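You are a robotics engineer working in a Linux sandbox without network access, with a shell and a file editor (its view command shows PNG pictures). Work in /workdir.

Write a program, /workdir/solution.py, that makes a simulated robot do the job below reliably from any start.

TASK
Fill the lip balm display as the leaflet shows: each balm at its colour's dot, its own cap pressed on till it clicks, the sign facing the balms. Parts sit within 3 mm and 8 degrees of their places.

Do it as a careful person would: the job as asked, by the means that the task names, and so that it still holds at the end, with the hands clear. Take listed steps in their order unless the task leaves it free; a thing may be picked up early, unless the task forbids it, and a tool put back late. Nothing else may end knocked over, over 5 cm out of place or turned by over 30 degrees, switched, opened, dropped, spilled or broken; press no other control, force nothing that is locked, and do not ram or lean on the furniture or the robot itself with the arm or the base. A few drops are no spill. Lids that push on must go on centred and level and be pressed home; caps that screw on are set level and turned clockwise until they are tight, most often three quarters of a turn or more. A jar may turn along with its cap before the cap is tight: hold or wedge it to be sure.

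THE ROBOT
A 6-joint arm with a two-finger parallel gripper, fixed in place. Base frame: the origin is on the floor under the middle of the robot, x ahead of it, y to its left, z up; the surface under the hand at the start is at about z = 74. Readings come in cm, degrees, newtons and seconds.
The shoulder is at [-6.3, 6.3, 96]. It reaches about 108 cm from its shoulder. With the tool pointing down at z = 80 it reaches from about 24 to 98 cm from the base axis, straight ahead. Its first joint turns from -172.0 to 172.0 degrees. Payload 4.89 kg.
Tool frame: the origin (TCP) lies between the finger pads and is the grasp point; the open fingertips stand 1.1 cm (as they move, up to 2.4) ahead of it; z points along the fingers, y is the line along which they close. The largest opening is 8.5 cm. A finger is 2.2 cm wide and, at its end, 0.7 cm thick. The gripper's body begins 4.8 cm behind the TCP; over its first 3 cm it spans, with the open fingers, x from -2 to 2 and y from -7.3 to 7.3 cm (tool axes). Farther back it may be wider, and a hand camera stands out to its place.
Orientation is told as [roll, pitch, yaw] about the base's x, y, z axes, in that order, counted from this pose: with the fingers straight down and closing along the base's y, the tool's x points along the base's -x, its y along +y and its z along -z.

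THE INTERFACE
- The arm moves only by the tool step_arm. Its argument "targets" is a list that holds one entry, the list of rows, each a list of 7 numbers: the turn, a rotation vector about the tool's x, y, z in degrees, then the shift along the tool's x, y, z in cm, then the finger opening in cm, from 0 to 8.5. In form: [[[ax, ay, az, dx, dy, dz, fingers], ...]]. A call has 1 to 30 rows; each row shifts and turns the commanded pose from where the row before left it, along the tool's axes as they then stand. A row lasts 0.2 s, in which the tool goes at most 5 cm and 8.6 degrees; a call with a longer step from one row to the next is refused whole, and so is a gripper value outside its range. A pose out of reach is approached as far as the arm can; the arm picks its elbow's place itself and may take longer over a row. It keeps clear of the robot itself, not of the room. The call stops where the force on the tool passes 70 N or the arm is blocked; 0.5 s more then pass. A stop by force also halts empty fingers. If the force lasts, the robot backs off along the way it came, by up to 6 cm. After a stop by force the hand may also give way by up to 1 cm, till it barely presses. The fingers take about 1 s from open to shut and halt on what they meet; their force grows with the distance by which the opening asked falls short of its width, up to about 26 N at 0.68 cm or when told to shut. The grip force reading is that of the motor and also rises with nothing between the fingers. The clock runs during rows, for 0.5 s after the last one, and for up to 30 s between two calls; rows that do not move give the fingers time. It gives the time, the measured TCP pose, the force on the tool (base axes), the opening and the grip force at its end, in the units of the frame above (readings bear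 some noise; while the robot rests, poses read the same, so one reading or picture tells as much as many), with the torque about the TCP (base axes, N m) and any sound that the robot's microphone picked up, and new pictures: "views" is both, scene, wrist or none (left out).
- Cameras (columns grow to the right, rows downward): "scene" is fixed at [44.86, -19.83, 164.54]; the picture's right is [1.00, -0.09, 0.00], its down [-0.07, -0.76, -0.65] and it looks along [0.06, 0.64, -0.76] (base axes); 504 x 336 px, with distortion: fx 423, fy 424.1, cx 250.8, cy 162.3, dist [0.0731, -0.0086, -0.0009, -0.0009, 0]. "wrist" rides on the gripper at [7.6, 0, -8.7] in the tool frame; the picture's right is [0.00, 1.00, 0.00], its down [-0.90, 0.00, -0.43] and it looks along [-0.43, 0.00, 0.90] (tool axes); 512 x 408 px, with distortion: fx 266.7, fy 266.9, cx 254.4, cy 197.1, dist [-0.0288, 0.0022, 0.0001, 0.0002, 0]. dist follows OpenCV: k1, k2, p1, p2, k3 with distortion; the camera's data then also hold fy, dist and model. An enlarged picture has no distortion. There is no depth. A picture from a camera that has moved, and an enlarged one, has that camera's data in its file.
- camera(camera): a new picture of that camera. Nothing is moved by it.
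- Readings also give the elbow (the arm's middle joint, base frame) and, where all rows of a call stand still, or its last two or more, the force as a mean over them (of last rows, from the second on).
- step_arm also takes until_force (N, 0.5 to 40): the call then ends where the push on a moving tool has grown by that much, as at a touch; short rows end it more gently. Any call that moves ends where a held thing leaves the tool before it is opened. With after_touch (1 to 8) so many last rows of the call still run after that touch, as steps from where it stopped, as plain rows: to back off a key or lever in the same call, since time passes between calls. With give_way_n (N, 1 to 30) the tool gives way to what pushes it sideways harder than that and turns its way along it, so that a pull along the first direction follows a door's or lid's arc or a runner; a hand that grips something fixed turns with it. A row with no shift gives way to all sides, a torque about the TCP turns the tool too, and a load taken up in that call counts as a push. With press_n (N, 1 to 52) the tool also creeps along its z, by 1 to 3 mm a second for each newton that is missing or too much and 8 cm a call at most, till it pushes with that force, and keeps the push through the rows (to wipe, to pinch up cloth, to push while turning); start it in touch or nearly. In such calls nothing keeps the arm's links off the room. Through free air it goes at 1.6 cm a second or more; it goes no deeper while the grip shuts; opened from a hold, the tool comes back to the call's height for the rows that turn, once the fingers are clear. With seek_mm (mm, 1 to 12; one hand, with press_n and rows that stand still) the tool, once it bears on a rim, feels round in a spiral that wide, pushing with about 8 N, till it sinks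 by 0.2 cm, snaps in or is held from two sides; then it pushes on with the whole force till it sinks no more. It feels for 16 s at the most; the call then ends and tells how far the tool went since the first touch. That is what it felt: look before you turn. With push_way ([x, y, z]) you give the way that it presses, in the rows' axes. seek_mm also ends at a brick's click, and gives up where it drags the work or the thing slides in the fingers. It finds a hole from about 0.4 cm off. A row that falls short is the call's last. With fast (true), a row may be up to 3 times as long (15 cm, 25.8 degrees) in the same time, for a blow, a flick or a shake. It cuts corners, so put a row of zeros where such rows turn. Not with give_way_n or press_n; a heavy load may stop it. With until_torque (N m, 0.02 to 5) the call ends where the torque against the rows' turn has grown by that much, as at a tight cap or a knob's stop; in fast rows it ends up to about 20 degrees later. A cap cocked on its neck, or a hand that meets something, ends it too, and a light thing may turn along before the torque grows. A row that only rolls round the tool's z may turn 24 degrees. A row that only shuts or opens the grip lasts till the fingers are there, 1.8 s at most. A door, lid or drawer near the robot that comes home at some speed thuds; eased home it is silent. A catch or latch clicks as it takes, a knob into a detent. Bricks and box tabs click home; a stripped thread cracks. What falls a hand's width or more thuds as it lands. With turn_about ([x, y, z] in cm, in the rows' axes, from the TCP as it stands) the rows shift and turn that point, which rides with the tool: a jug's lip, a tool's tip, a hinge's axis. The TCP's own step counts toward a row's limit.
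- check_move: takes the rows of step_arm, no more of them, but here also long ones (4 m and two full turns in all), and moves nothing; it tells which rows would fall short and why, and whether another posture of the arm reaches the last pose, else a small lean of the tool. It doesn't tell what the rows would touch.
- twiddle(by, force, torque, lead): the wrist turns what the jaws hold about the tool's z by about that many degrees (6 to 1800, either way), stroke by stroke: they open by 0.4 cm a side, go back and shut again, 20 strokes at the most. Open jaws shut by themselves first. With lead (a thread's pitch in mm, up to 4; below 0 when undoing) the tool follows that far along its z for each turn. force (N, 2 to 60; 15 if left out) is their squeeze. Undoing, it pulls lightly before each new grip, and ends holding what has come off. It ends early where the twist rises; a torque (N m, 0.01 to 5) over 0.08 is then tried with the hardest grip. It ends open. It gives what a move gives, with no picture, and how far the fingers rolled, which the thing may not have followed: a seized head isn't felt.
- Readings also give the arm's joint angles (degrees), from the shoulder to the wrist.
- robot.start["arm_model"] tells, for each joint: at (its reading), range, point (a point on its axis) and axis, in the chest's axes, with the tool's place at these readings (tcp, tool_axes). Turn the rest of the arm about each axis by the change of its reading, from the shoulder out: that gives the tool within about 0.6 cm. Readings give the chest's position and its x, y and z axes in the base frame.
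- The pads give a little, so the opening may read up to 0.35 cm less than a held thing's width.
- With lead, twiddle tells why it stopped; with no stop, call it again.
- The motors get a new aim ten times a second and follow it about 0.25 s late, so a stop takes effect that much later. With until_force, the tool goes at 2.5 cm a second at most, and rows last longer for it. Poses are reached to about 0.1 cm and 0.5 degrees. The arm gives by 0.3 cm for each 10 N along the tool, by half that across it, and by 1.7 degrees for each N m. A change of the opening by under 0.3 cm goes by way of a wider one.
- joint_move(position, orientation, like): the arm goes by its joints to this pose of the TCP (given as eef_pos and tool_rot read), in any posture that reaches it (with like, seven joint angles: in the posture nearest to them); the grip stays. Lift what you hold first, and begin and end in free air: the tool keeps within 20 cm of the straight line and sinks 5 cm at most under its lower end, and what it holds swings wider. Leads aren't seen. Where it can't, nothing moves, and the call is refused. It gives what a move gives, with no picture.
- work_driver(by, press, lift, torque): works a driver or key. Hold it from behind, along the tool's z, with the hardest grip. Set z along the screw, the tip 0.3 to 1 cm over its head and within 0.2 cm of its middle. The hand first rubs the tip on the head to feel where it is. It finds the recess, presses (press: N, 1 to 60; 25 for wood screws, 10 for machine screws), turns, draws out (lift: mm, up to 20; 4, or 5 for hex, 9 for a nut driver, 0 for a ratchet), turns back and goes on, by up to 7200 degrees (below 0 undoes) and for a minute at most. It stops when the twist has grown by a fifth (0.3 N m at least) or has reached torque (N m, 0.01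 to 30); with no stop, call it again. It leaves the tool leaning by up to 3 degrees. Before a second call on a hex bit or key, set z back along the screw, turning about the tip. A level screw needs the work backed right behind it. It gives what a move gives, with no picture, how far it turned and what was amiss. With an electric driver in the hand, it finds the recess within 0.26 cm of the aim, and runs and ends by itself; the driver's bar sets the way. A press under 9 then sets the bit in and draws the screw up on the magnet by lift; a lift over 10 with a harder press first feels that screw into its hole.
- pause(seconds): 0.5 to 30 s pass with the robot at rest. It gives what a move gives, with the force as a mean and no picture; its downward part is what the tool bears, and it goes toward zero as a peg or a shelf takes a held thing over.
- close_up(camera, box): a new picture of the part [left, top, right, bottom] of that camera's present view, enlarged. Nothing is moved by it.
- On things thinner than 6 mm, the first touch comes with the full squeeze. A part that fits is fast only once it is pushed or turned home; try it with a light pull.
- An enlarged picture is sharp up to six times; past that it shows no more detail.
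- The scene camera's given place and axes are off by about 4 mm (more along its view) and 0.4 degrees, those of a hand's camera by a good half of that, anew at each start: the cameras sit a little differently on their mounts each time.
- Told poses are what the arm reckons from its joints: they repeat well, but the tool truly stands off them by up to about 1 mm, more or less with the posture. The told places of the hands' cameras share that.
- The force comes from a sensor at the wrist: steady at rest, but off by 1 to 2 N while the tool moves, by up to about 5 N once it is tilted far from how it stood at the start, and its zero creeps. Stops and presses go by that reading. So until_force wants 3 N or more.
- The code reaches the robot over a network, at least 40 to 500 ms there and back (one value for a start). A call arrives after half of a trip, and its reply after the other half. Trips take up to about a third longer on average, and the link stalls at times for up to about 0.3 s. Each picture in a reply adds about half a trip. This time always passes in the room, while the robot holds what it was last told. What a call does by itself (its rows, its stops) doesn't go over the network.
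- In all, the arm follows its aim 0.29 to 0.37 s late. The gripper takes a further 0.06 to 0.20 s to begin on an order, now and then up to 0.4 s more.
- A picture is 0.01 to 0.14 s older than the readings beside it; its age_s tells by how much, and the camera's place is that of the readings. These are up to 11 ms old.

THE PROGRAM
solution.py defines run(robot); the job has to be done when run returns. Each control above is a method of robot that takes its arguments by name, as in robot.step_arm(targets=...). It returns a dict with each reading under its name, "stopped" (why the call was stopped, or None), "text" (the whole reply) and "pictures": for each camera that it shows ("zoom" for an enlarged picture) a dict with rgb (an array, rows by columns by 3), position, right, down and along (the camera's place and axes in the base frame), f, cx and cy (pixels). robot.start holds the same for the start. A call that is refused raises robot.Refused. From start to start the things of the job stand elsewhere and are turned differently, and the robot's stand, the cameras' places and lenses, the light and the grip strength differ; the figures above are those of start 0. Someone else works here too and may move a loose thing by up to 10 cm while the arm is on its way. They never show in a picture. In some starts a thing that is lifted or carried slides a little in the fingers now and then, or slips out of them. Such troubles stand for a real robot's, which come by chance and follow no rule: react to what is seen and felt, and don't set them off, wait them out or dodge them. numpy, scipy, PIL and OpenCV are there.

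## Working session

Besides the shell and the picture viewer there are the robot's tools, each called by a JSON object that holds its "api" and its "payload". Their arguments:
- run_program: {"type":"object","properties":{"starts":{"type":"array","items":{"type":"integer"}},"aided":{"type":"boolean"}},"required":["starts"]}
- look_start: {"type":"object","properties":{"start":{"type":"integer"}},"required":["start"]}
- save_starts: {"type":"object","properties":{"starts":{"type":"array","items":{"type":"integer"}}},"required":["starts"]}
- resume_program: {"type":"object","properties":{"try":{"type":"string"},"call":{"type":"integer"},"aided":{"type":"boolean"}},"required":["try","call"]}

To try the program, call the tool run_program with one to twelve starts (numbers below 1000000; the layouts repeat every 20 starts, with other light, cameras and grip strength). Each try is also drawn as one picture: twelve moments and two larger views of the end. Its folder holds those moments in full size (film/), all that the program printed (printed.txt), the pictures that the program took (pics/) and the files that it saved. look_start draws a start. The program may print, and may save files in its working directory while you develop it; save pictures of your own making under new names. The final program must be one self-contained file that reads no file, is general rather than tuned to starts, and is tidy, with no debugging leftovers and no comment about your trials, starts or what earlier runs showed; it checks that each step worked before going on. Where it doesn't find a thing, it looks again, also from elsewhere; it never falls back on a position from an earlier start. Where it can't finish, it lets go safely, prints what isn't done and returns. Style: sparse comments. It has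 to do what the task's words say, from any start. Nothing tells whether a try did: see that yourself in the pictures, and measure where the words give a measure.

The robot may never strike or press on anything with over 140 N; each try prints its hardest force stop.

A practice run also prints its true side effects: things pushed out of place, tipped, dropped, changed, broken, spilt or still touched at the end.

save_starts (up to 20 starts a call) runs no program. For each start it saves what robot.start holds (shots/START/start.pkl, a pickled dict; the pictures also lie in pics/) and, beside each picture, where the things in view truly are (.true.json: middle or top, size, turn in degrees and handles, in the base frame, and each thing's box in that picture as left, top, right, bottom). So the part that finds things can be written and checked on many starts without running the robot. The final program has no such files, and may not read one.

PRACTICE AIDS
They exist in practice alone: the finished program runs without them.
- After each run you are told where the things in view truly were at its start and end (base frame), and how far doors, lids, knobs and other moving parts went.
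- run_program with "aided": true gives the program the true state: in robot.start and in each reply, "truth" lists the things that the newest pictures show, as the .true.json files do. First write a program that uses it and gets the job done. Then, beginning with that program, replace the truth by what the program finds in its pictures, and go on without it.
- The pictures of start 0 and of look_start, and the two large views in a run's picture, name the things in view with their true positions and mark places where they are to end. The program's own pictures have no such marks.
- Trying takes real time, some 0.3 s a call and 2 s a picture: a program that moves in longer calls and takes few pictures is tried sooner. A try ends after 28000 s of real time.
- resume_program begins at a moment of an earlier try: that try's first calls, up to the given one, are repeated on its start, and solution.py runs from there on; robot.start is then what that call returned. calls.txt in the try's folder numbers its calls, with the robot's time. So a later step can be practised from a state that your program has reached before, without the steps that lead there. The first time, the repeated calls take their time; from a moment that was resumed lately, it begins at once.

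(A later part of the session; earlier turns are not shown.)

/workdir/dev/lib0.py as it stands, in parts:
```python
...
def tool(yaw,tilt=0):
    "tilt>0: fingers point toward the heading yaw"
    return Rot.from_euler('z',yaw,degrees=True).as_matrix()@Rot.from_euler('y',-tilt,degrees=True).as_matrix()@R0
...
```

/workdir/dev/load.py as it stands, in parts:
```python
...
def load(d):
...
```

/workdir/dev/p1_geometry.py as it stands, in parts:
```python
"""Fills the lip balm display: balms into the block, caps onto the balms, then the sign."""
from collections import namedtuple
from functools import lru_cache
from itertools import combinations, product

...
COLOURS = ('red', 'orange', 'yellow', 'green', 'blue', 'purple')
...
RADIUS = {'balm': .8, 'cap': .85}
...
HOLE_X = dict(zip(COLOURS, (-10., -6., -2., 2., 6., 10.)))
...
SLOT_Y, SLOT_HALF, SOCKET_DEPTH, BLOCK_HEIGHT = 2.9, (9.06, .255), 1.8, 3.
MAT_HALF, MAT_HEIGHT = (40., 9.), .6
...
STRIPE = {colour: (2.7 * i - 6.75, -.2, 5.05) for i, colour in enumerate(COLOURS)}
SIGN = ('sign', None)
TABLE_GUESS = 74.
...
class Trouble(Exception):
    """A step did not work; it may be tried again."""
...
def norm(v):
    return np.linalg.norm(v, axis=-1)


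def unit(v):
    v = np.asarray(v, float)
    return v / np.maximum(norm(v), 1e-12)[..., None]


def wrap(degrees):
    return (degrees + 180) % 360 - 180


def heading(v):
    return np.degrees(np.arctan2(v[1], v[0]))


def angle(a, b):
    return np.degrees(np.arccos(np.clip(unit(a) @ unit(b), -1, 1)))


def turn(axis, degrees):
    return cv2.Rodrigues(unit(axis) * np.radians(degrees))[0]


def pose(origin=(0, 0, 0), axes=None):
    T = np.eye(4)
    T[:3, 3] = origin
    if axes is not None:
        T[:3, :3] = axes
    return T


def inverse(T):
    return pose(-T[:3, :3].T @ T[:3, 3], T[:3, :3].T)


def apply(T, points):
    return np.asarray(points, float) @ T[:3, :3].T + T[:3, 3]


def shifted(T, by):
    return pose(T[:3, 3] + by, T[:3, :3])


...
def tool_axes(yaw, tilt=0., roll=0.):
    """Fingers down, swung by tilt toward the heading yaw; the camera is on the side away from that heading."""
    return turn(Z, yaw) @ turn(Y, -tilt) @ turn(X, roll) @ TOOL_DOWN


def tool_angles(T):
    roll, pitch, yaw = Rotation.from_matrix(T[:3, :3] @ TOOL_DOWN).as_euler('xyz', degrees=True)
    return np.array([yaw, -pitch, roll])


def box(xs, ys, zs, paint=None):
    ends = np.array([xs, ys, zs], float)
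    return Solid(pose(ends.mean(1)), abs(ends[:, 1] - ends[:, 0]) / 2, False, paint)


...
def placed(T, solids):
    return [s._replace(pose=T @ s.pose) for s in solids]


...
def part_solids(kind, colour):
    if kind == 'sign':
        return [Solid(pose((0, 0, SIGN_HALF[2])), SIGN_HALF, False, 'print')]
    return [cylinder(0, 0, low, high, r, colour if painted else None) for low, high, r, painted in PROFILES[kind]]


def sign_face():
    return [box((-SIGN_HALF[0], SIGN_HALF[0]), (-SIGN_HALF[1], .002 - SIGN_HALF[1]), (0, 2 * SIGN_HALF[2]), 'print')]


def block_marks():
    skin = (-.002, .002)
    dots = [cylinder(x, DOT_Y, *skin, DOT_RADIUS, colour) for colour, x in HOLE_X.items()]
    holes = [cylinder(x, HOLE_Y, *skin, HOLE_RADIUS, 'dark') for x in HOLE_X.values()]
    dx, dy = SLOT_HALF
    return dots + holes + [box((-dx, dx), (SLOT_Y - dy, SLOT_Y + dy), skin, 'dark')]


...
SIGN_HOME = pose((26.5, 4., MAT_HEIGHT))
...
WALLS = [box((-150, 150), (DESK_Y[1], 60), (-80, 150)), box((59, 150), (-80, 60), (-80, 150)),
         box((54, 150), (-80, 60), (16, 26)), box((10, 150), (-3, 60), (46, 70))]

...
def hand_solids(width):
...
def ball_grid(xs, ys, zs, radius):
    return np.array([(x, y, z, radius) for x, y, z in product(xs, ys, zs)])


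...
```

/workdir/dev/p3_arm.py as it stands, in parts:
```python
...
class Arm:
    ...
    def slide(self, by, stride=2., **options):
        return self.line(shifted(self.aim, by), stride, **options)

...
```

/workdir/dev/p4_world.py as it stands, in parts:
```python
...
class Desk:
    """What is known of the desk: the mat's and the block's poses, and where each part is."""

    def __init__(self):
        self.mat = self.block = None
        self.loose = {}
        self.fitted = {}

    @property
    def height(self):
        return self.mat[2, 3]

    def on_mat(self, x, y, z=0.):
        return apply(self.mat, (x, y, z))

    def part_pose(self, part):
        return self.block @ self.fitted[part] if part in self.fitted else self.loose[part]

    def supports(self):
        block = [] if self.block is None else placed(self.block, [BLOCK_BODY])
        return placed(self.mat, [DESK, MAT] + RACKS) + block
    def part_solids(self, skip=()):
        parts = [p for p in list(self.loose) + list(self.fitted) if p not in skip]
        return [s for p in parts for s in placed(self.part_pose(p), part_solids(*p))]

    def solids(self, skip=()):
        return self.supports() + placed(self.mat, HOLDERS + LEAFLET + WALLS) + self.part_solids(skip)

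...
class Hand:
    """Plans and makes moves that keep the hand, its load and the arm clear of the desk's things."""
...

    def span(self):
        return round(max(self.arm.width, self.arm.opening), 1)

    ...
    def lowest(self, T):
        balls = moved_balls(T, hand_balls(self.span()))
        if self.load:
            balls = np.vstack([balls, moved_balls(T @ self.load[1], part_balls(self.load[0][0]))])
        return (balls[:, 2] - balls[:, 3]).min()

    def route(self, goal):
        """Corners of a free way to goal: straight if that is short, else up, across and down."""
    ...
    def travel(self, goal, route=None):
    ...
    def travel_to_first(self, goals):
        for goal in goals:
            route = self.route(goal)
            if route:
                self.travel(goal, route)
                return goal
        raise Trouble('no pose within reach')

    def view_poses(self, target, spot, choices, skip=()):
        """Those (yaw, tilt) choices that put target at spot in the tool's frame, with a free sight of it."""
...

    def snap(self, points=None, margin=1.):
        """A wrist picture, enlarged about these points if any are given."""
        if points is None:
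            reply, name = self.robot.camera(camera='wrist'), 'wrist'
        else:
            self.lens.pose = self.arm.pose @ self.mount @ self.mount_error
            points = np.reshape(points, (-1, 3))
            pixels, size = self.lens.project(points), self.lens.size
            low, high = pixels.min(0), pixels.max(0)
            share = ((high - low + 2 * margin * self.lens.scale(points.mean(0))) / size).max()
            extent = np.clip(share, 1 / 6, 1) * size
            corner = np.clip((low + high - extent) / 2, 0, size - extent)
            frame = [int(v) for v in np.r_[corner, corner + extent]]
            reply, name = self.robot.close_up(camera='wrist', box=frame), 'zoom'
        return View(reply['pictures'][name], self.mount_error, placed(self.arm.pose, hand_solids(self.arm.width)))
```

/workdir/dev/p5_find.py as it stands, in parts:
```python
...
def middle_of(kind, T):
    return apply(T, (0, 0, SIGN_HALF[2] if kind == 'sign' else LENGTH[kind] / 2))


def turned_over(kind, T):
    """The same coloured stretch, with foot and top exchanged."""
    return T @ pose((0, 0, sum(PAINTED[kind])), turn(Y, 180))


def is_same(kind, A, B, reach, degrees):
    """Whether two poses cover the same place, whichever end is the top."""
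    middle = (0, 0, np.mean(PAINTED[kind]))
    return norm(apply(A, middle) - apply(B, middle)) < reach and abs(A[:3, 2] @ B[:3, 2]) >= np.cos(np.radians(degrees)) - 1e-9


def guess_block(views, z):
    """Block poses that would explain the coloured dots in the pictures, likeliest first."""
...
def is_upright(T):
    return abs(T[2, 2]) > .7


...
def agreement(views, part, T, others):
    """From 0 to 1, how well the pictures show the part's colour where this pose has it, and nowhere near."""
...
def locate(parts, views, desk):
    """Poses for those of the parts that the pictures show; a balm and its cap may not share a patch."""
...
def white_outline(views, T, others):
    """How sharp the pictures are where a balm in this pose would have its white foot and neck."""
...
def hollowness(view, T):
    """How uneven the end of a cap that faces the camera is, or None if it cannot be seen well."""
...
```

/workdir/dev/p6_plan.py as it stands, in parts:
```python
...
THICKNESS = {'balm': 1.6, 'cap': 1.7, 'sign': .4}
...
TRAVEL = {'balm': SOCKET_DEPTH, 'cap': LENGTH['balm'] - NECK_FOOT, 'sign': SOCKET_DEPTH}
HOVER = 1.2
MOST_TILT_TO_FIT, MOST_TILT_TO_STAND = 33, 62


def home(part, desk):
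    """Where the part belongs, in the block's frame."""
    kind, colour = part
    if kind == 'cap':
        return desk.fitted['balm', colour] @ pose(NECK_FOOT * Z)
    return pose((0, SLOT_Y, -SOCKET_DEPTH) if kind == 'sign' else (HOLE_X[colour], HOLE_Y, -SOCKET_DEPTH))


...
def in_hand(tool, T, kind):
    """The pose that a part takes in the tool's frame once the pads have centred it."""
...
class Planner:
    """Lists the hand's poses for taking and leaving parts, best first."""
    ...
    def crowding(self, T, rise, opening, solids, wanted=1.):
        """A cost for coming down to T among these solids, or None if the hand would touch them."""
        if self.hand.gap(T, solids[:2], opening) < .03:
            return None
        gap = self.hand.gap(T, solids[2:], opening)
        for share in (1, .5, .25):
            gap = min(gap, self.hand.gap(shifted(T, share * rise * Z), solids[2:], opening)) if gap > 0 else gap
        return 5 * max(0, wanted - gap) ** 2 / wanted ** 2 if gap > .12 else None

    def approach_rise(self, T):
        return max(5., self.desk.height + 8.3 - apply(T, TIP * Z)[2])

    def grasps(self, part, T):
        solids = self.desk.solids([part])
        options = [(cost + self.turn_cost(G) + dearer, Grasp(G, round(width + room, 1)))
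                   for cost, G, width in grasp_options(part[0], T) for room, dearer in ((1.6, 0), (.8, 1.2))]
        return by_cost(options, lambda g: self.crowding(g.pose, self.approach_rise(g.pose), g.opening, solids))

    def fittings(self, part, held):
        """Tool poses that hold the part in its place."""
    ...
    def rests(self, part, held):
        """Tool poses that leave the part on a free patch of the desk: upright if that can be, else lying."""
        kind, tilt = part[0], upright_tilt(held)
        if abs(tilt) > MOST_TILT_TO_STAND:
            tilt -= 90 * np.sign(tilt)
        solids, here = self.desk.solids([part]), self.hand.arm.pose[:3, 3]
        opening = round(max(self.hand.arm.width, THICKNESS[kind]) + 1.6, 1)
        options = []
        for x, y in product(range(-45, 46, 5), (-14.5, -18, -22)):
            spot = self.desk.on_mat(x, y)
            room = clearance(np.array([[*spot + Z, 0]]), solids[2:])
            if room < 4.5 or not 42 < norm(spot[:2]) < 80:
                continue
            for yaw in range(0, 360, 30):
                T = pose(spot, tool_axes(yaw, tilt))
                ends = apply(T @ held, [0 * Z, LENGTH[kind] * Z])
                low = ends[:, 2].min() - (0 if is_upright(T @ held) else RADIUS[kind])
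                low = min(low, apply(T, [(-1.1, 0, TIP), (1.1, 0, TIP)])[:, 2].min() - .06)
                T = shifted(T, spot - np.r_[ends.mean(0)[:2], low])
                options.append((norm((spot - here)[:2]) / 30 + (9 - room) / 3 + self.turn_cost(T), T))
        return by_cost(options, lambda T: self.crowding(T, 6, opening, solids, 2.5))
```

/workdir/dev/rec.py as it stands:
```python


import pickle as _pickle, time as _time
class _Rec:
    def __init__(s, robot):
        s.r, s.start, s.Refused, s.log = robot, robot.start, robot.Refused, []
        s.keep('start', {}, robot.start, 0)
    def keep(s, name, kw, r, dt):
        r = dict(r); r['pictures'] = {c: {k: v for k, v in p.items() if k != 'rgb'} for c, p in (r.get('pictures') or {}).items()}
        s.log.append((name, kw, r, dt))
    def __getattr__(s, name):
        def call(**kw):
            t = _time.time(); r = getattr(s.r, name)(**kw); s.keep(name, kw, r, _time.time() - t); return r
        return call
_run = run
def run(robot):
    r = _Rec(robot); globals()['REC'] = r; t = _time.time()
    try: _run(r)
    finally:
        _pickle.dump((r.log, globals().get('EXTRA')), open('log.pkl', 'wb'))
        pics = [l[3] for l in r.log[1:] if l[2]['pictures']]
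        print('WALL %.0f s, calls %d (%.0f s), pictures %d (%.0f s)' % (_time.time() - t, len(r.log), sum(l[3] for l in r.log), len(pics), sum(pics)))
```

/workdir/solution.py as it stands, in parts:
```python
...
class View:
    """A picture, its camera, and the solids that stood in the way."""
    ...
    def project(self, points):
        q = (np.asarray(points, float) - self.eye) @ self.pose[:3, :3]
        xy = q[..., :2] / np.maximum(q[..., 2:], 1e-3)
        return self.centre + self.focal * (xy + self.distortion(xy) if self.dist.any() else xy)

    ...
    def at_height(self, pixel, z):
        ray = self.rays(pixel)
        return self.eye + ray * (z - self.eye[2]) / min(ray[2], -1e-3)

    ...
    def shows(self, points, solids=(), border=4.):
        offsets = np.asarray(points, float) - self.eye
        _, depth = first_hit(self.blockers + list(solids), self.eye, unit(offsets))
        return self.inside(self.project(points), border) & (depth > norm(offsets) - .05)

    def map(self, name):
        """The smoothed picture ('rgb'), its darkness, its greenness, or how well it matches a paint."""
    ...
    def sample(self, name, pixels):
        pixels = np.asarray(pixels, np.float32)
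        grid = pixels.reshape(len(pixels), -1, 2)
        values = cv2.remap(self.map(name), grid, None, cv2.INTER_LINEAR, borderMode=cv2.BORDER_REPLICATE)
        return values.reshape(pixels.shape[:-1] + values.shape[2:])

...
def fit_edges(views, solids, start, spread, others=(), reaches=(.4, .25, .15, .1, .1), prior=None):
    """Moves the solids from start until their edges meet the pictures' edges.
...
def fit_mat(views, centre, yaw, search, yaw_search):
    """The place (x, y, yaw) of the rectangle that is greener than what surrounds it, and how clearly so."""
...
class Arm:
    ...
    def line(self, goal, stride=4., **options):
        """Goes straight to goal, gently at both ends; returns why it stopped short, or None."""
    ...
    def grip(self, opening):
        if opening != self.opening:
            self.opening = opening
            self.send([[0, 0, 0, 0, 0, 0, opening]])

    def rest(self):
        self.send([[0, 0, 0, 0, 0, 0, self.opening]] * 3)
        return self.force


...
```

View /workdir/pics/a.png

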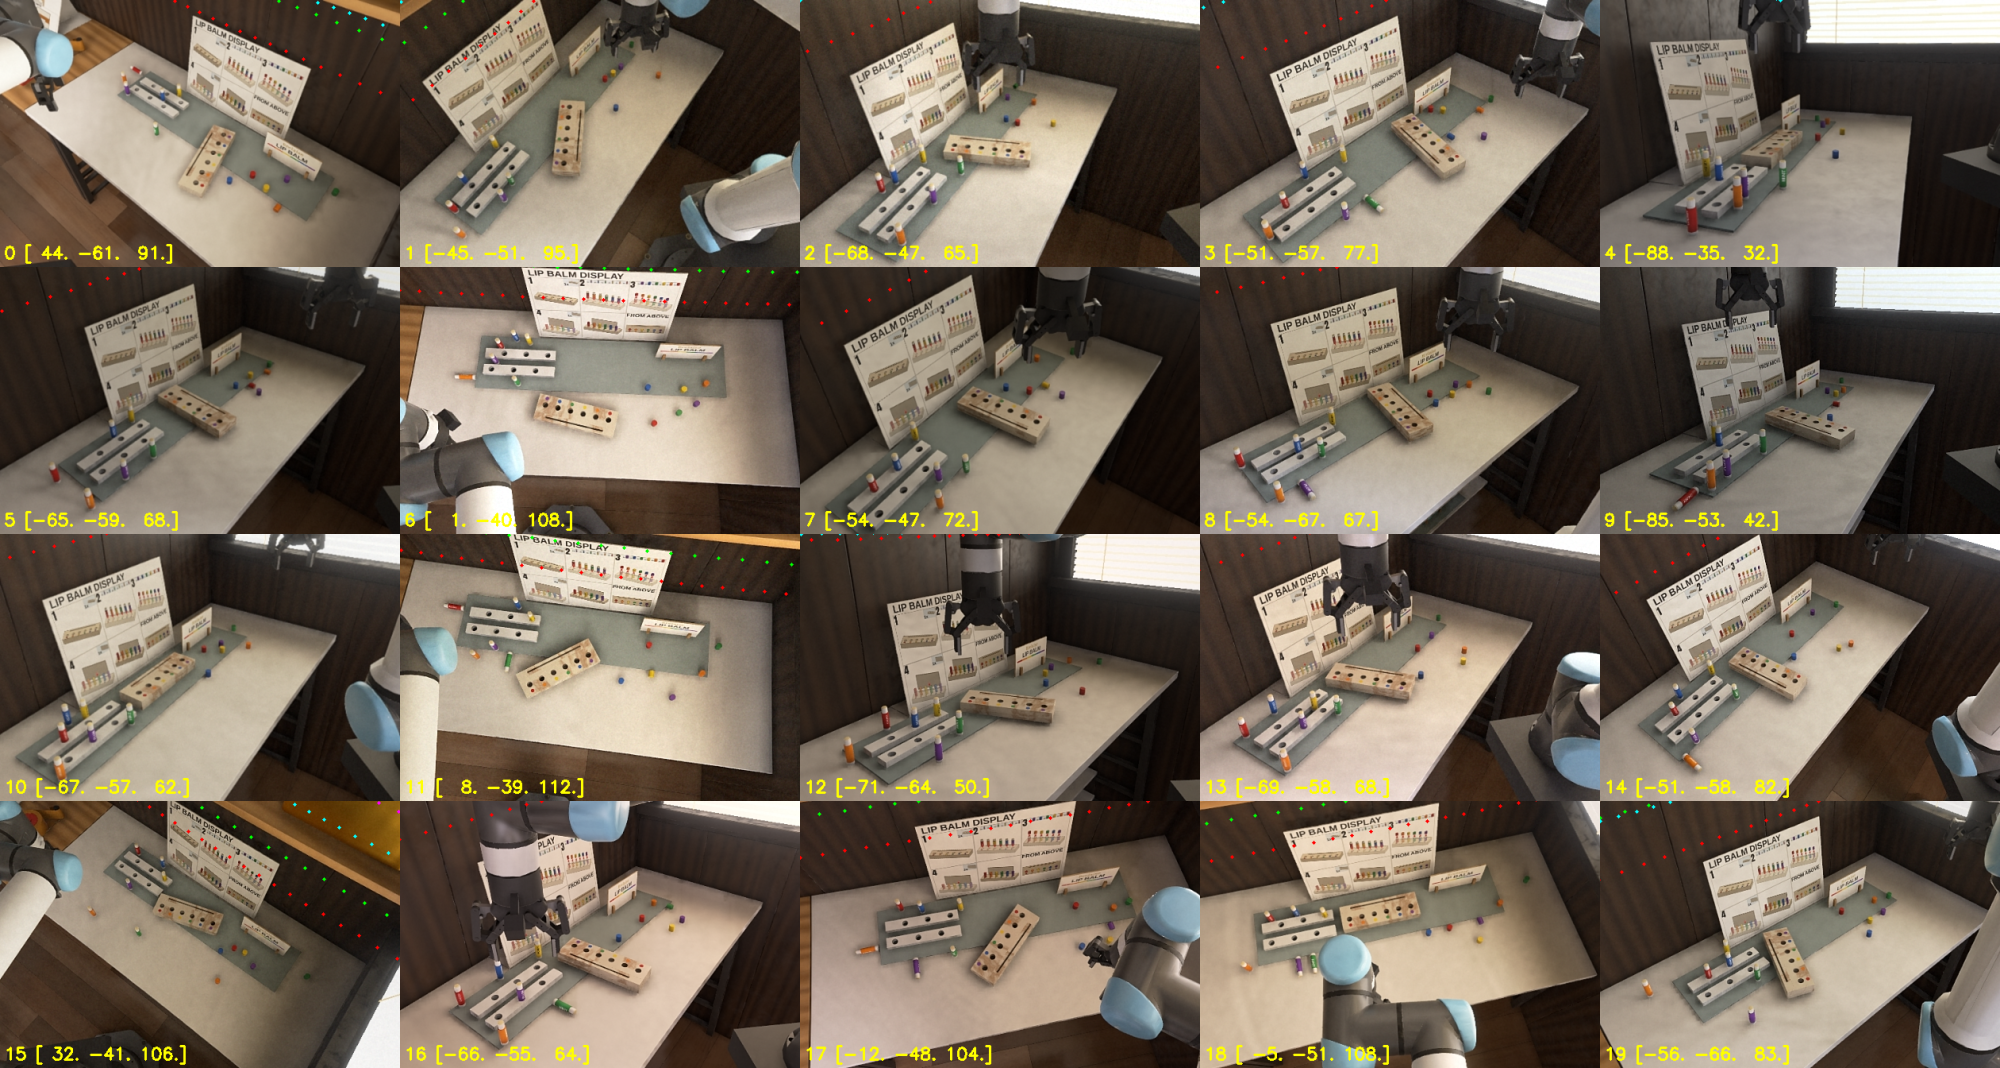

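```bash
cd /workdir && python3 - <<'EOF'
s=open('dev/p1_geometry.py').read()
s=s.replace("box((10, 150), (-3, 60), (46, 70))","box((0, 150), (-2, 60), (53, 80))")
open('dev/p1_geometry.py','w').write(s)
s=open('dev/p6_plan.py').read()
s=s.replace("MOST_TILT_TO_FIT, MOST_TILT_TO_STAND = 33, 62","MOST_TILT_TO_FIT, MOST_TILT_TO_STAND = 33, 62\n# The camera would meet the desk beyond this tilt; a squat cap rights itself from what is left.\nMOST_TILT_WITH_CAP = 45")
s=s.replace("""            tilt -= 90 * np.sign(tilt)
""","""            tilt -= 90 * np.sign(tilt)
        if kind == 'cap':
            tilt = min(tilt, MOST_TILT_WITH_CAP)
""")
s=s.replace("""                low = ends[:, 2].min() - (0 if is_upright(T @ held) else RADIUS[kind])
""","""                low = ends[:, 2].min() - RADIUS[kind] * norm((T @ held)[:2, 2])
""")
open('dev/p6_plan.py','w').write(s)
EOF
cat > dev/p7_job.py <<'EOF'


# ---------------------------------------------------------------- looking

ROUND_PARTS = list(product(('balm', 'cap'), COLOURS))
FAR_SPOT, NEAR_SPOT = np.array([-2.9, 0, 25.7]), np.array([0, 0, 11.])
# Sweeps over the desk: where to look, in the mat's frame, and how the hand is turned from facing the wall.
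SWEEPS = ([(-36, -8, 0), (-12, -8, 0), (12, -8, 0), (36, -8, 0)],
          [(42, 3, -45), (20, 0, 30), (-5, 0, -40), (-25, 3, 50), (-45, 3, -30)],
          [(-45, -24, 0), (-15, -24, 0), (15, -24, 0), (45, -24, -30)])


def name_of(part):
    return ' '.join(word for word in part[::-1] if word)


class Eyes:
    """Finds and measures things with the hand's camera, and notes them on the desk."""

    def __init__(self, hand):
        self.hand, self.desk = hand, hand.desk
        self.ends_known = set()

    def look_from(self, target, spot, yaw, tilts=(0, 8, 16, 24), skip=()):
        """Brings the camera to see the target, as near to this yaw as it can; False if it cannot."""
        turns = sorted(product((0, 15, -15, 30, -30, 50, -50), tilts), key=lambda c: abs(c[0]) / 2 + abs(c[1] - tilts[0]))
        choices = [(yaw + by, tilt) for by, tilt in turns]
        return self.hand.travel_to_first(self.hand.view_poses(target, spot, choices, skip)) is not None

    def sweep(self, stops):
        views = []
        for x, y, yaw in stops:
            if self.look_from(self.desk.on_mat(x, y), FAR_SPOT, heading(self.desk.mat[:3, 1]) + yaw, skip=self.desk.parts()):
                views.append(self.hand.snap())
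        return views

    def find_mat(self):
        hand, pictures = self.hand, self.hand.robot.start['pictures']
        scene = View(pictures['scene'])
        views = [scene, View(pictures['wrist'], None, placed(hand.arm.pose, hand_solids(hand.arm.width)))]
        centre = scene.at_height(scene.centre, TABLE_GUESS + MAT_HEIGHT)
        for swing in (None, 0, -30, 30):
            if swing is not None:
                yaw = heading(centre) + swing
                hand.arm.line(pose(turn(Z, yaw) @ (42, 0, TABLE_GUESS + 34), tool_axes(yaw, 25)))
                views.append(hand.snap())
            place, yaw, score = fit_mat(views, centre, heading(centre) - 90, 44, 88)
            note('mat', place, yaw, score)
            if score > .03:
                self.desk.mat = pose((*place, TABLE_GUESS), turn(Z, yaw))
                self.desk.loose[SIGN] = self.desk.mat @ SIGN_HOME
                return
        raise Trouble('the mat is not to be seen')

    def refit_mat(self, views):
        place, yaw, score = fit_mat(views, self.desk.on_mat(0, 0, MAT_HEIGHT), heading(self.desk.mat[:3, 0]), 4, 4)
        note('mat again', place, yaw, score)
        if score < .03:
            raise Trouble('the mat is not where it seemed to be')
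        self.desk.mat = pose((*place, self.desk.height), turn(Z, yaw))
        self.desk.loose[SIGN] = self.desk.mat @ SIGN_HOME

    def fit_block(self, views, start, spread=BLOCK_SPREAD, reaches=WIDE_REACHES):
        inserts = [s for part, T in self.desk.fitted.items() for s in placed(start @ T, part_solids(*part))]
        fit = fit_edges(views, block_marks(), start, spread, inserts, reaches)
        note('block', fit.share, fit.count, (fit.pose - start)[:3, 3])
        return fit.pose if fit.share > .6 and fit.count > 60 else None

    def find_block(self, views):
        """Looks for the block in these pictures, and for as long as need be in further ones."""
        for stops in ((),) + SWEEPS:
            views = views + self.sweep(stops)
            guesses = guess_block(views, self.desk.height + BLOCK_HEIGHT + MAT_HEIGHT / 2)
            for guess in ([] if self.desk.block is None else [self.desk.block]) + guesses[:4]:
                found = self.fit_block(views, guess)
                if found is not None:
                    self.desk.block = found
                    return
        raise Trouble('the block is not to be seen')

    def block_picture(self, xs=(-11, 11)):
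        return self.hand.snap(apply(self.desk.block, [(x, y, 0) for x in xs for y in (-3.6, 3.2)]))

    def calibrate(self):
        """Learns how the camera sits on the hand, and the desk's height, from the block seen from several sides."""
        desk, views, poses = self.desk, [], []
        facing = heading(desk.mat[:3, 1])
        for yaw, tilt in [(-90, 0), (-30, 0), (0, 25), (30, 0), (90, 0), (0, -15)] * 3:
            if len(views) < 6 and self.look_from(apply(desk.block, .01 * Z), np.array([2., 0, 14]), facing + yaw, (tilt,)):
                view = self.block_picture()
                found = self.fit_block([view], desk.block)
                if found is None:
                    views, poses = [], []
                    self.find_block([self.hand.snap()])
                else:
                    views.append(view), poses.append(found)
        if len(views) < 3:
            raise Trouble('too few views of the block')
        mount_error, block, error = calibrate(views, poses)
        note('calibrated', len(views), error, mount_error[:3, 3])
        if error > .06:
            raise Trouble('the views of the block disagree')
        self.hand.mount_error, desk.block = mount_error, block
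        base = apply(inverse(desk.mat) @ block, ball_grid(np.linspace(-12, 12, 49), (-3.5, 0, 3.5), (-BLOCK_HEIGHT,), 0)[:, :3])
        on_mat = (abs(base[:, :2]) < MAT_HALF).all(1)
        desk.mat = shifted(desk.mat, Z * (base[:, 2] - MAT_HEIGHT * on_mat).min())
        note('height', desk.height)

    def survey(self, wanted, views=None):
        """Finds every loose part anew, sweeping the desk until the wanted ones have been seen."""
        desk, views, seen = self.desk, list(views or ()), {}
        for view in views:
            view.pose = view.told @ self.hand.mount_error
        for stops in SWEEPS[bool(views):] if not views else ((),) + SWEEPS[1:]:
            views += self.sweep(stops)
            if stops is SWEEPS[0]:
                self.find_block(views)
            before = {part: desk.loose.pop(part) for part in ROUND_PARTS if part in desk.loose}
            missing = [part for part in ROUND_PARTS if part not in desk.fitted and part != self.hand.holding]
            seen = locate(missing, views, desk)
            desk.loose.update(seen)
            seen.update(locate([part for part in missing if part not in seen], views, desk))
            desk.loose.update(seen)
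            self.ends_known.clear()
            note('survey', len(views), [name_of(p) for p in missing if p not in seen])
            if all(part in seen for part in wanted if part in missing):
                return

    def examine(self, part, views):
        """Measures a loose part in close pictures and tells its top from its foot, if they show that."""
        desk, kind = self.desk, part[0]
        before, T = desk.loose[part], locate([part], views, desk).get(part)
        if T is None:
            del desk.loose[part]
            raise Trouble(f'the {name_of(part)} is not where it was')
        if T[:3, 2] @ before[:3, 2] < 0:
            T = turned_over(kind, T)
        if not is_same(kind, T, before, 1.5, 25):
            self.ends_known.discard(part)
        if kind == 'balm':
            others = desk.solids([part])
            as_is, reverse = (white_outline(views, P, others) for P in (T, turned_over(kind, T)))
            ratio = as_is / max(reverse, 1e-6)
            wrong, clear = ratio < (.7 if is_upright(T) else 1), is_upright(T) or not 1 / 1.4 < ratio < 1.4
            note('ends', ratio)
        else:
            facing = [unit(view.eye - middle_of(kind, T)) @ T[:3, 2] for view in views]
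            votes = [(h > .3) == (f > 0) for h, f in zip((hollowness(view, T) for view in views), facing) if h is not None]
            wrong, clear = bool(votes) and all(votes), len(set(votes)) == 1
            note('ends', [hollowness(view, T) for view in views], facing)
        if clear and (part not in self.ends_known or kind == 'cap'):
            T = turned_over(kind, T) if wrong else T
            self.ends_known.add(part)
        note('examined', part, middle_of(kind, T), T[:3, 2])
        desk.loose[part] = T

    def part_picture(self, part):
        kind = part[0]
        return self.hand.snap(middle_of(kind, self.desk.part_pose(part)), {'balm': 4.2, 'cap': 2.8, 'sign': 11}[kind])

    def inspect(self, part):
        """Looks at a lying part from several sides until it is clear which end is its top."""
        views, T = [], self.desk.loose[part]
        middle = middle_of(part[0], T)
        yaws = sorted((heading(T[:3, 2]) + by for by in (0, 180, 90, 270)), key=lambda a: abs(wrap(a - heading(middle))))
        for yaw in yaws:
            if self.look_from(middle, NEAR_SPOT, yaw, (10, 20, 0, -10), [part]):
                views.append(self.part_picture(part))
                self.examine(part, views)
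                if len(views) > 1 and part in self.ends_known or is_upright(self.desk.loose[part]):
                    return

    def measure_sign(self):
        """The sign's pose, from two views of its printed face."""
        desk, views, T = self.desk, [], self.desk.part_pose(SIGN)
        for by in (-30, 30, 0, -55, 55):
            if len(views) < 2 and self.look_from(middle_of('sign', T), np.array([0, 0, 14.]), heading(T[:3, 1]) + by, (15, 25, 5), [SIGN]):
                views.append(self.part_picture(SIGN))
        others = desk.solids([SIGN])[2:]
        fit = fit_edges(views, sign_face(), T, np.array([1, 1, .5, 4, 1, 3.]), others, WIDE_REACHES)
        stripe = [view.sample(colour, view.project(apply(fit.pose, [at])))[0] for view in views
                  for colour, at in STRIPE.items() if view.shows(apply(fit.pose, [at]), others)[0]]
        note('sign', len(views), fit.share, fit.count, np.mean(stripe), middle_of('sign', fit.pose))
        if fit.share < .55 or not stripe or np.mean(stripe) < .5:
            raise Trouble('the sign is not where it was')
        return fit.pose

    def measure_load(self):
        """The pose of the held part in the tool's frame; it may have slid in the fingers."""
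        (part, held), tool = self.hand.load, self.hand.arm.pose
        if part == SIGN:
            self.hand.snap(apply(tool @ held, [(x, 0, z) for x in (-9, 9) for z in (0, 10)]), with_load=False)
            return held
        view = self.hand.snap(middle_of(part[0], tool @ held), 2.6 if part[0] == 'balm' else 2, with_load=False)
        fit = fit_edges([view], part_solids(*part), tool @ held, np.array([.15, .05, .1, .3, 1.5, .01]), (), (.3, .2, .12, .08, .08))
        drift = inverse(tool @ held) @ fit.pose
        note('load', fit.share, fit.count, fit.swell, drift[:3, 3], drift[:3, 2], agreement([view], part, fit.pose, []))
        return inverse(tool) @ fit.pose

    def measure_place(self, part):
        """Measures the block about the part's place and, for a cap, the balm that stands there."""
        desk, (kind, colour) = self.desk, part
        middle = np.clip(HOLE_X.get(colour, 0), -5, 5)
        view = self.block_picture((-11, 11) if part == SIGN else (middle - 6, middle + 6))
        found = self.fit_block([view], desk.block, np.array([.5, .5, .2, 1, 1, 2.]))
        if found is None:
            self.find_block([self.hand.snap()])
            return False
        desk.block = found
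        if kind == 'cap':
            self.measure_fitted(('balm', colour), self.hand.snap(apply(desk.part_pose(('balm', colour)), 4.5 * Z), 2.8))
        return True

    def measure_fitted(self, part, view):
        """Checks that a part sits in its place, and notes just how."""
        desk = self.desk
        T, others = desk.block @ home(part, desk), desk.solids([part])
        spread = (.04, .04, .04, 2, 2, .01) if part[0] == 'balm' else (.15, .15, .15, 2, 2, .01)
        fit = fit_edges([view], part_solids(*part), T, np.array(spread), others, (.4, .25, .15, .1, .1))
        twins = [s._replace(half=s.half + .15) for s in placed(desk.block, block_marks()) if s.paint == part[1]]
        value, off = agreement([view], part, fit.pose, others + twins), inverse(T) @ fit.pose
        note('fitted', part, value, fit.share, fit.count, off[:3, 3], off[:3, 2])
        if value < LEAST_AGREEMENT:
            del desk.fitted[part]
            raise Trouble(f'the {name_of(part)} is not in its place')
        desk.fitted[part] = inverse(desk.block) @ fit.pose


# ---------------------------------------------------------------- the job

class Job:
    def __init__(self, robot):
        self.desk = Desk()
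        self.hand = Hand(robot, self.desk)
        self.arm, self.eyes, self.planner = self.hand.arm, Eyes(self.hand), Planner(self.hand)

    def move(self, goal, stride=2., **options):
        stopped = self.arm.line(goal, stride, **options)
        if stopped:
            raise Trouble(stopped)

    def feel(self, goal, force, stride=.08):
        """Creeps toward goal until it meets this force; returns the way that is left."""
        stopped = self.arm.line(goal, stride, until_force=force)
        left = (goal - self.arm.pose)[:3, 3]
        note('feel', stopped, norm(left), self.arm.force, self.arm.reading['wrist_torque'])
        self.check_grip()
        return norm(left)

    def check_grip(self):
        if self.hand.load and self.arm.width < .6 * THICKNESS[self.hand.holding[0]]:
            raise Trouble(f'the {name_of(self.hand.holding)} has slipped out')

    def choose_grasp(self, part):
        """The best grasp from which the part can be fitted or, failing that, be left somewhere better."""
        T, fallback = self.desk.loose[part], None
        for grasp in islice(self.planner.grasps(part, T), 30):
            held = in_hand(grasp.pose, T, part[0])
            if not self.hand.route(shifted(grasp.pose, self.planner.approach_rise(grasp.pose) * Z)):
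                continue
            if next(self.planner.fittings(part, held), None) is not None:
                return grasp
            if fallback is None and part != SIGN and next(self.planner.rests(part, held), None) is not None:
                fallback = grasp
                if T[2, 2] < .7:
                    break
        if fallback is None:
            raise Trouble(f'no way to take the {name_of(part)}')
        return fallback

    def approach(self, part):
        """Brings the open hand over the part; returns the grasp, corrected by a last look."""
        desk, kind = self.desk, part[0]
        for _ in range(4):
            if part == SIGN:
                desk.loose[SIGN] = self.eyes.measure_sign()
            elif not is_upright(desk.loose[part]) and part not in self.eyes.ends_known:
                self.eyes.inspect(part)
            before, grasp = desk.loose[part], self.choose_grasp(part)
            rise = self.planner.approach_rise(grasp.pose)
            note('grasp', part, tool_angles(grasp.pose), grasp.opening)
            self.arm.grip(grasp.opening)
            self.hand.travel(shifted(grasp.pose, rise * Z))
            if part == SIGN:
                self.hand.snap()
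                return grasp
            self.eyes.examine(part, [self.eyes.part_picture(part)])
            now = desk.loose[part]
            goal = shifted(grasp.pose, middle_of(kind, now) - middle_of(kind, before))
            if (angle(now[:3, 2], before[:3, 2]) < 6 and is_same(kind, now, before, 1.2, 6)
                    and self.planner.crowding(goal, rise, grasp.opening, desk.solids([part])) is not None):
                return grasp._replace(pose=goal)
        raise Trouble(f'the {name_of(part)} does not look the same twice')

    def pick(self, part):
        grasp = self.approach(part)
        rise = self.planner.approach_rise(grasp.pose)
        self.move(shifted(grasp.pose, (rise - 1) * Z))
        self.move(shifted(grasp.pose, .5 * Z), .5, until_force=6)
        if self.arm.line(grasp.pose, .1, until_force=4):
            note('touched', (self.arm.pose - grasp.pose)[:3, 3])
            self.move(shifted(self.arm.aim, .2 * Z))
        self.arm.grip(0.)
        T = self.desk.loose.pop(part)
        note('gripped', self.arm.width, self.arm.force)
        self.eyes.ends_known.discard(part)
        if not THICKNESS[part[0]] - .3 < self.arm.width < THICKNESS[part[0]] + .45:
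            self.arm.grip(grasp.opening)
            raise Trouble(f'the {name_of(part)} is not between the fingers')
        self.hand.load = part, in_hand(self.arm.pose, T, part[0])
        self.eyes.measure_load()
        self.move(shifted(self.arm.aim, rise * Z), 1.5)
        self.check_grip()

    def let_go(self, room):
        (part, held), self.hand.load = self.hand.load, None
        T = self.arm.pose @ held
        self.arm.grip(round(self.arm.width + room, 1))
        return T

    def set_down(self):
        part, held = self.hand.load
        above = self.hand.travel_to_first(shifted(T, 3 * Z) for T in self.planner.rests(part, held))
        if above is None:
            raise Trouble(f'no place to leave the {name_of(part)}')
        note('rest', tool_angles(above))
        self.hand.load = part, self.eyes.measure_load()
        self.move(shifted(above, -2.3 * Z), .5, until_force=5)
        self.feel(shifted(above, -3.6 * Z), 3)
        self.move(shifted(self.arm.aim, .08 * Z))
        self.desk.loose[part] = self.let_go(1.6)
        self.move(shifted(self.arm.aim, 6 * Z), 1.5)

    def line_up(self, part):
        """Holds the part just over its place, as both are seen from there; returns the seated pose of the tool."""
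        hand, kind = self.hand, part[0]
        rise = TRAVEL[kind] + HOVER
        for _ in range(4):
            up = self.desk.block[:3, 2]
            if hand.travel_to_first(shifted(T, rise * up) for T in self.planner.fittings(part, hand.load[1])) is None:
                return None
            for _ in range(3):
                self.check_grip()
                hand.load = part, self.eyes.measure_load()
                if not self.eyes.measure_place(part):
                    break
                goal, now = self.desk.block @ home(part, self.desk), self.arm.pose @ hand.load[1]
                change = goal[:3, :3] @ now[:3, :3].T if part == SIGN else swing(now[:3, 2], goal[:3, 2])
                error = np.degrees(norm(cv2.Rodrigues(change)[0].ravel()))
                seat = shifted(self.arm.aim, (goal - now)[:3, 3])
                offset = norm((seat - self.arm.aim)[:3, 3] + rise * goal[:3, 2])
                note('line up', error, (seat - self.arm.aim)[:3, 3] + rise * goal[:3, 2])
                if error < (.5 if part == SIGN else 2.5) and offset < .7:
                    return seat, goal[:3, 2]
                if error > 8 or offset > 1.5:
                    break
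                axes = change @ self.arm.aim[:3, :3]
                self.move(pose(goal[:3, 3] + rise * goal[:3, 2] - axes @ hand.load[1][:3, 3], axes), 1.)
        raise Trouble(f'the {name_of(part)} will not line up')

    def insert(self, part, seat, up):
        kind = part[0]
        self.move(shifted(seat, (TRAVEL[kind] + HOVER) * up), 1.)
        self.move(shifted(seat, (TRAVEL[kind] + .4) * up), .4, until_force=6)
        left = self.feel(shifted(seat, .6 * up), 8)
        note('entered', self.arm.rest(), self.arm.reading['wrist_torque'])
        if left > .4:
            self.move(shifted(seat, (TRAVEL[kind] + HOVER) * up), 1.)
            raise Trouble(f'the {name_of(part)} does not go in')
        self.arm.sounds.clear()
        self.feel(shifted(seat, -1.3 * up if kind == 'cap' else -.5 * up), 15 if kind == 'cap' else 4)
        depth = (self.arm.pose - seat)[:3, 3] @ up
        force = self.arm.rest()
        note('seated', depth, force, self.arm.sounds)
        self.move(shifted(self.arm.aim, up * .03 * max(force @ up, 0)))
        if abs(depth) > .4 and kind != 'cap' or kind == 'cap' and not self.arm.sounds:
            self.move(shifted(seat, (TRAVEL[kind] + HOVER) * up), 1.)
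            raise Trouble(f'the {name_of(part)} does not go home')
        self.let_go(.9)
        self.desk.fitted[part] = home(part, self.desk)
        self.move(shifted(self.arm.aim, 5 * up), 1.5)

    def fit(self, part):
        if part not in self.desk.loose and not self.hand.load:
            self.eyes.survey([part])
            if part not in self.desk.loose:
                raise Trouble(f'the {name_of(part)} is not to be seen')
        if not self.hand.load:
            self.pick(part)
        lined_up = self.line_up(part)
        if lined_up is None:
            self.set_down()
            return
        self.insert(part, *lined_up)
        if part == SIGN:
            T = inverse(self.desk.block @ home(SIGN, self.desk)) @ self.eyes.measure_sign()
            note('sign off', middle_of('sign', T) - 5 * Z, T[:3, 2])
        else:
            self.eyes.measure_fitted(part, self.eyes.part_picture(part))

    def recover(self):
        """Raises the hand after a failed step, and notes whether it still holds its load."""
        if self.hand.load and self.arm.width < .6 * THICKNESS[self.hand.holding[0]]:
            self.hand.load = None
        self.arm.slide(max(0, self.desk.height + 10 - self.hand.lowest(self.arm.aim)) * Z)

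    def start(self):
        self.eyes.find_mat()
        views = self.eyes.sweep(SWEEPS[0])
        self.eyes.refit_mat(views)
        self.eyes.find_block(views)
        self.desk.loose.update(locate(ROUND_PARTS, views, self.desk))
        self.eyes.calibrate()
        self.eyes.survey(ROUND_PARTS, views)

    def work(self):
        self.start()
        tries = Counter()
        while True:
            left = [part for part in ROUND_PARTS + [SIGN] if part not in self.desk.fitted]
            due = [part for part in left if part[0] == left[0][0] and tries[part] < 8]
            if not due:
                return left
            part = self.hand.holding or min(due, key=lambda p: (tries[p] // 3, p not in self.desk.loose or not is_upright(self.desk.loose[p])))
            if tries[part] >= 8:
                return left
            tries[part] += 1
            try:
                self.fit(part)
            except Trouble as trouble:
                print(f'{name_of(part)}: {trouble}')
                self.recover()


def run(robot):
    job = Job(robot)
    left = job.work()
    job.recover()
    print('not done: ' + ', '.join(map(name_of, left)) if left else 'done')
EOF
python3 - <<'EOF'
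import re
s=open('/workdir/dev/p1_geometry.py').read()
s=s.replace("from collections import namedtuple","from collections import Counter, namedtuple").replace("import combinations, product","import combinations, islice, product")
s=s.replace('''def pose(origin''','''def swing(a, b):
    """The least turn that takes direction a to direction b."""
    return turn(np.cross(a, b), angle(a, b))


def pose(origin''',1)
open('/workdir/dev/p1_geometry.py','w').write(s)
s=open('/workdir/dev/p4_world.py').read()
s=s.replace('''    def part_pose(self''','''    def parts(self):
        return list(self.loose) + list(self.fitted)

    def part_pose(self''')
s=s.replace('''        parts = [p for p in list(self.loose) + list(self.fitted) if p not in skip]
        return [s for p in parts for s in placed(self.part_pose(p), part_solids(*p))]''','''        return [s for p in self.parts() if p not in skip for s in placed(self.part_pose(p), part_solids(*p))]''')
s=s.replace('''    def span(self):''','''    @property
    def holding(self):
        return self.load[0] if self.load else None

    def span(self):''')
s=s.replace("        raise Trouble('no pose within reach')\n","        return None\n")
s=s.replace("def snap(self, points=None, margin=1.):","def snap(self, points=None, margin=1., with_load=True):")
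s=s.replace("        return View(reply['pictures'][name], self.mount_error, placed(self.arm.pose, hand_solids(self.arm.width)))","""        blockers = hand_solids(self.arm.width)
        if self.load and with_load:
            blockers += placed(self.load[1], part_solids(*self.holding))
        return View(reply['pictures'][name], self.mount_error, placed(self.arm.pose, blockers))""")
open('/workdir/dev/p4_world.py','w').write(s)
s=open('/workdir/dev/rec.py').read()
s+='''
def _fmt(v):
    if isinstance(v, (float, np.floating)): return '%.2f' % v
    if isinstance(v, np.ndarray): return '[' + ' '.join(_fmt(float(x)) for x in v.ravel()) + ']'
    if isinstance(v, (list, tuple)): return '(' + ' '.join(_fmt(x) for x in v) + ')'
    return str(v)
def note(*a):
    import builtins
    with open('notes.txt', 'a') as f: f.write('%d t%.0f ' % (len(REC.log) - 1, next(l[2]['t'] for l in REC.log[::-1] if 't' in l[2])) + ' '.join(_fmt(x) for x in a) + '\\n')
def print(*a):
    import builtins
    builtins.print(*a); note('PRINT', *a)
'''
open('/workdir/dev/rec.py','w').write(s)
EOF
cat > dev/build.sh <<'EOF'
cd /workdir && cat dev/p[1-9]_*.py dev/rec.py > solution.py && python3 -m pyflakes solution.py 2>/dev/null; python3 -c "import ast;ast.parse(open('/workdir/solution.py').read())"
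EOF
sh dev/build.sh; python3 dev/t9.py | grep '!!'
```

```text
5 yb:t-0/u0/g0.7/o3.2 rcL:t-35/u55/g0.8/o3.3 rcL:t35/u-55/g0.7/o3.3 ocL:t45/u-45/g0.9/o3.3 ocL:t-35/u55/g0.5/o2.5  s:NOPLACE!! 2.1s
```

{"api": "run_program", "payload": {"starts": [4,0,11], "aided": true}}

```text
start 4: the program ran to its end; ended at 628 s after 367 calls; force stops 0; side effects: none; picture: runs/008_start4/film.png
truly, at the start (base frame, cm): marble display block middle [49.5, 39.3, 76.1], turned -45.0 degrees; red lip balm middle [18.3, 67.5, 77.2], turned -150.0 degrees; orange lip balm middle [22.0, 58.6, 77.8], turned -18.0 degrees; yellow lip balm middle [39.3, 60.2, 77.8], turned -112.0 degrees; green lip balm middle [27.6, 47.0, 77.2], turned 78.0 degrees; blue lip balm middle [34.3, 58.8, 77.8], turned -45.0 degrees; purple lip balm middle [25.5, 56.2, 77.8], turned -24.0 degrees; header sign middle [71.4, 23.8, 79.6], turned -45.0 degrees; red balm cap middle [53.8, 23.3, 75.6], turned -119.0 degrees; orange balm cap middle [69.8, 10.1, 75.6], turned -144.0 degrees; yellow balm cap middle [57.6, 11.8, 75.0], turned -103.0 degrees; green balm cap middle [75.6, 11.0, 75.6], turned -54.0 degrees; blue balm cap middle [39.3, 26.2, 75.0], turned 156.0 degrees; purple balm cap middle [66.6, 13.9, 75.6], turned 10.0 degrees; lip balm leaflet middle [56.5, 53.7, 89.0], turned -45.0 degrees; lip balm kit board middle [49.9, 39.7, 75.8], turned -45.0 degrees
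truly, at the end (base frame, cm): marble display block middle [49.5, 39.3, 76.1], turned -45.0 degrees; red lip balm middle [41.9, 45.8, 79.0], turned 179.0 degrees; orange lip balm middle [44.8, 43.0, 79.0], turned -124.0 degrees; yellow lip balm middle [47.5, 40.2, 79.0], turned -83.0 degrees; green lip balm middle [50.5, 37.3, 79.0], turned 17.0 degrees; blue lip balm middle [53.3, 34.5, 79.0], turned -105.0 degrees; purple lip balm middle [56.1, 31.7, 79.0], turned -84.0 degrees; header sign middle [51.5, 41.4, 80.8], turned -45.0 degrees; red balm cap middle [41.9, 45.8, 81.7], turned -134.0 degrees; orange balm cap middle [44.8, 43.0, 81.7], turned -69.0 degrees; yellow balm cap middle [47.5, 40.2, 81.7], turned -118.0 degrees; green balm cap middle [50.5, 37.3, 81.7], turned -70.0 degrees; blue balm cap middle [53.3, 34.5, 81.7], turned 126.0 degrees; purple balm cap middle [56.1, 31.7, 81.7], turned -6.0 degrees; lip balm leaflet middle [56.5, 53.7, 89.0], turned -45.0 degrees; lip balm kit board middle [49.9, 39.7, 75.8], turned -45.0 degrees
done
WALL 834 s, calls 368 (768 s), pictures 84 (90 s)

start 0: the program ran to its end; ended at 1121 s after 560 calls; force stops 0; side effects: lb header is still touched; picture: runs/008_start0/film.png
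truly, at the start (base frame, cm): marble display block middle [53.5, 41.7, 76.0], turned 58.0 degrees; red lip balm middle [29.5, 89.2, 74.8], turned -134.0 degrees; orange lip balm middle [25.3, 81.7, 77.2], turned 132.0 degrees; yellow lip balm middle [46.0, 72.1, 77.8], turned 127.0 degrees; green lip balm middle [37.2, 54.9, 77.2], turned 136.0 degrees; blue lip balm middle [39.8, 70.6, 77.8], turned -108.0 degrees; purple lip balm middle [26.7, 75.4, 77.8], turned 96.0 degrees; header sign middle [78.5, 37.9, 79.6], turned -45.0 degrees; red balm cap middle [66.5, 34.9, 75.6], turned -45.0 degrees; orange balm cap middle [71.5, 23.6, 74.9], turned 135.0 degrees; yellow balm cap middle [69.6, 29.8, 75.6], turned 152.0 degrees; green balm cap middle [89.8, 27.1, 75.0], turned -7.0 degrees; blue balm cap middle [59.2, 33.9, 75.0], turned -134.0 degrees; purple balm cap middle [76.7, 32.4, 75.6], turned -45.0 degrees
truly, at the end (base frame, cm): marble display block middle [53.5, 41.7, 76.0], turned 57.0 degrees; red lip balm middle [48.6, 32.8, 78.5], turned 17.0 degrees; orange lip balm middle [50.7, 36.2, 78.7], turned 99.0 degrees; yellow lip balm middle [53.0, 39.5, 78.9], turned 95.0 degrees; green lip balm middle [55.0, 42.9, 79.0], turned 117.0 degrees; blue lip balm middle [57.3, 46.2, 79.2], turned -125.0 degrees; purple lip balm middle [59.4, 49.5, 79.3], turned 64.0 degrees; header sign middle [50.7, 43.2, 88.7], turned 57.0 degrees; red balm cap middle [48.5, 32.7, 81.2], turned -48.0 degrees; orange balm cap middle [50.6, 36.1, 81.4], turned -159.0 degrees; yellow balm cap middle [52.9, 39.4, 81.6], turned 164.0 degrees; green balm cap middle [55.0, 42.8, 81.7], turned 26.0 degrees; blue balm cap middle [57.2, 46.1, 81.9], turned -122.0 degrees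; purple balm cap middle [59.3, 49.5, 82.0], turned -33.0 degrees; lip balm kit board middle [56.9, 53.8, 75.8], turned -45.0 degrees; lip balm leaflet middle [66.9, 63.8, 89.0], turned -45.0 degrees
red balm: stopped in row 9: the held thing left the tool; the commanded pose is now the measured one
sign: the sign does not go home
sign: the sign does not go home
sign: the sign does not go home
sign: the sign does not go home
sign: the sign does not go home
sign: the sign does not go home
sign: the sign does not go home
sign: the sign does not go home
not done: sign
WALL 1572 s, calls 561 (1487 s), pictures 125 (174 s)

start 11: the program crashed; ended at 849 s after 495 calls; force stops 0; side effects: lb header is still touched; picture: runs/008_start11/film.png
truly, at the start (base frame, cm): marble display block middle [50.5, 42.6, 76.0], turned -10.0 degrees; red lip balm middle [36.1, 80.1, 74.8], turned 43.0 degrees; orange lip balm middle [32.7, 61.4, 77.2], turned 162.0 degrees; yellow lip balm middle [53.4, 60.9, 77.8], turned -45.0 degrees; green lip balm middle [39.2, 54.2, 74.8], turned -45.0 degrees; blue lip balm middle [52.5, 67.4, 77.8], turned 56.0 degrees; purple lip balm middle [38.8, 60.2, 77.8], turned -53.0 degrees; header sign middle [85.6, 30.8, 79.6], turned -45.0 degrees; red balm cap middle [77.8, 31.3, 75.6], turned -45.0 degrees; orange balm cap middle [84.9, 14.1, 75.6], turned 134.0 degrees; yellow balm cap middle [72.6, 23.6, 74.9], turned 133.0 degrees; green balm cap middle [95.2, 17.5, 75.0], turned -27.0 degrees; blue balm cap middle [63.6, 27.6, 75.0], turned -87.0 degrees; purple balm cap middle [72.9, 14.0, 75.0], turned -29.0 degrees
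truly, at the end (base frame, cm): marble display block middle [50.5, 42.6, 76.0], turned -10.0 degrees; purple lip balm middle [60.1, 39.9, 79.1], turned -77.0 degrees; header sign middle [85.5, 30.8, 84.6], turned -45.0 degrees; red balm cap middle [40.4, 43.3, 81.3], turned -10.0 degrees; orange balm cap middle [44.2, 42.6, 81.4], turned 145.0 degrees; yellow balm cap middle [48.2, 41.9, 81.5], turned 44.0 degrees; green balm cap middle [52.1, 41.2, 81.6], turned 22.0 degrees; blue balm cap middle [56.0, 40.5, 81.7], turned -81.0 degrees; purple balm cap middle [60.1, 39.8, 81.8], turned -9.0 degrees; lip balm leaflet middle [74.0, 56.7, 89.0], turned -45.0 degrees; lip balm kit board middle [64.0, 46.7, 75.8], turned -45.0 degrees
red balm: stopped in row 21: the held thing left the tool; the commanded pose is now the measured one
yellow cap: the yellow cap does not look the same twice
WALL 1105 s, calls 496 (1015 s), pictures 112 (115 s)
Traceback (most recent call last):
  File "solution.py", line 1572, in run
    try: _run(r)
         ~~~~^^^
  File "solution.py", line 1552, in run
    left = job.work()
  File "solution.py", line 1544, in work
    self.fit(part)
    ~~~~~~~~^^^^^^
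  File "solution.py", line 1507, in fit
    self.set_down()
    ~~~~~~~~~~~~~^^
  File "solution.py", line 1438, in set_down
    above = self.hand.travel_to_first(shifted(T, 3 * Z) for T in self.planner.rests(part, held))
                                                                 ~~~~~~~~~~~~~~~~~~^^^^^^^^^^^^
  File "solution.py", line 1110, in rests
    ends = apply(T @ held, [0 * Z, LENGTH[kind] * Z])
                                   ~~~~~~^^^^^^
KeyError: 'sign'
```

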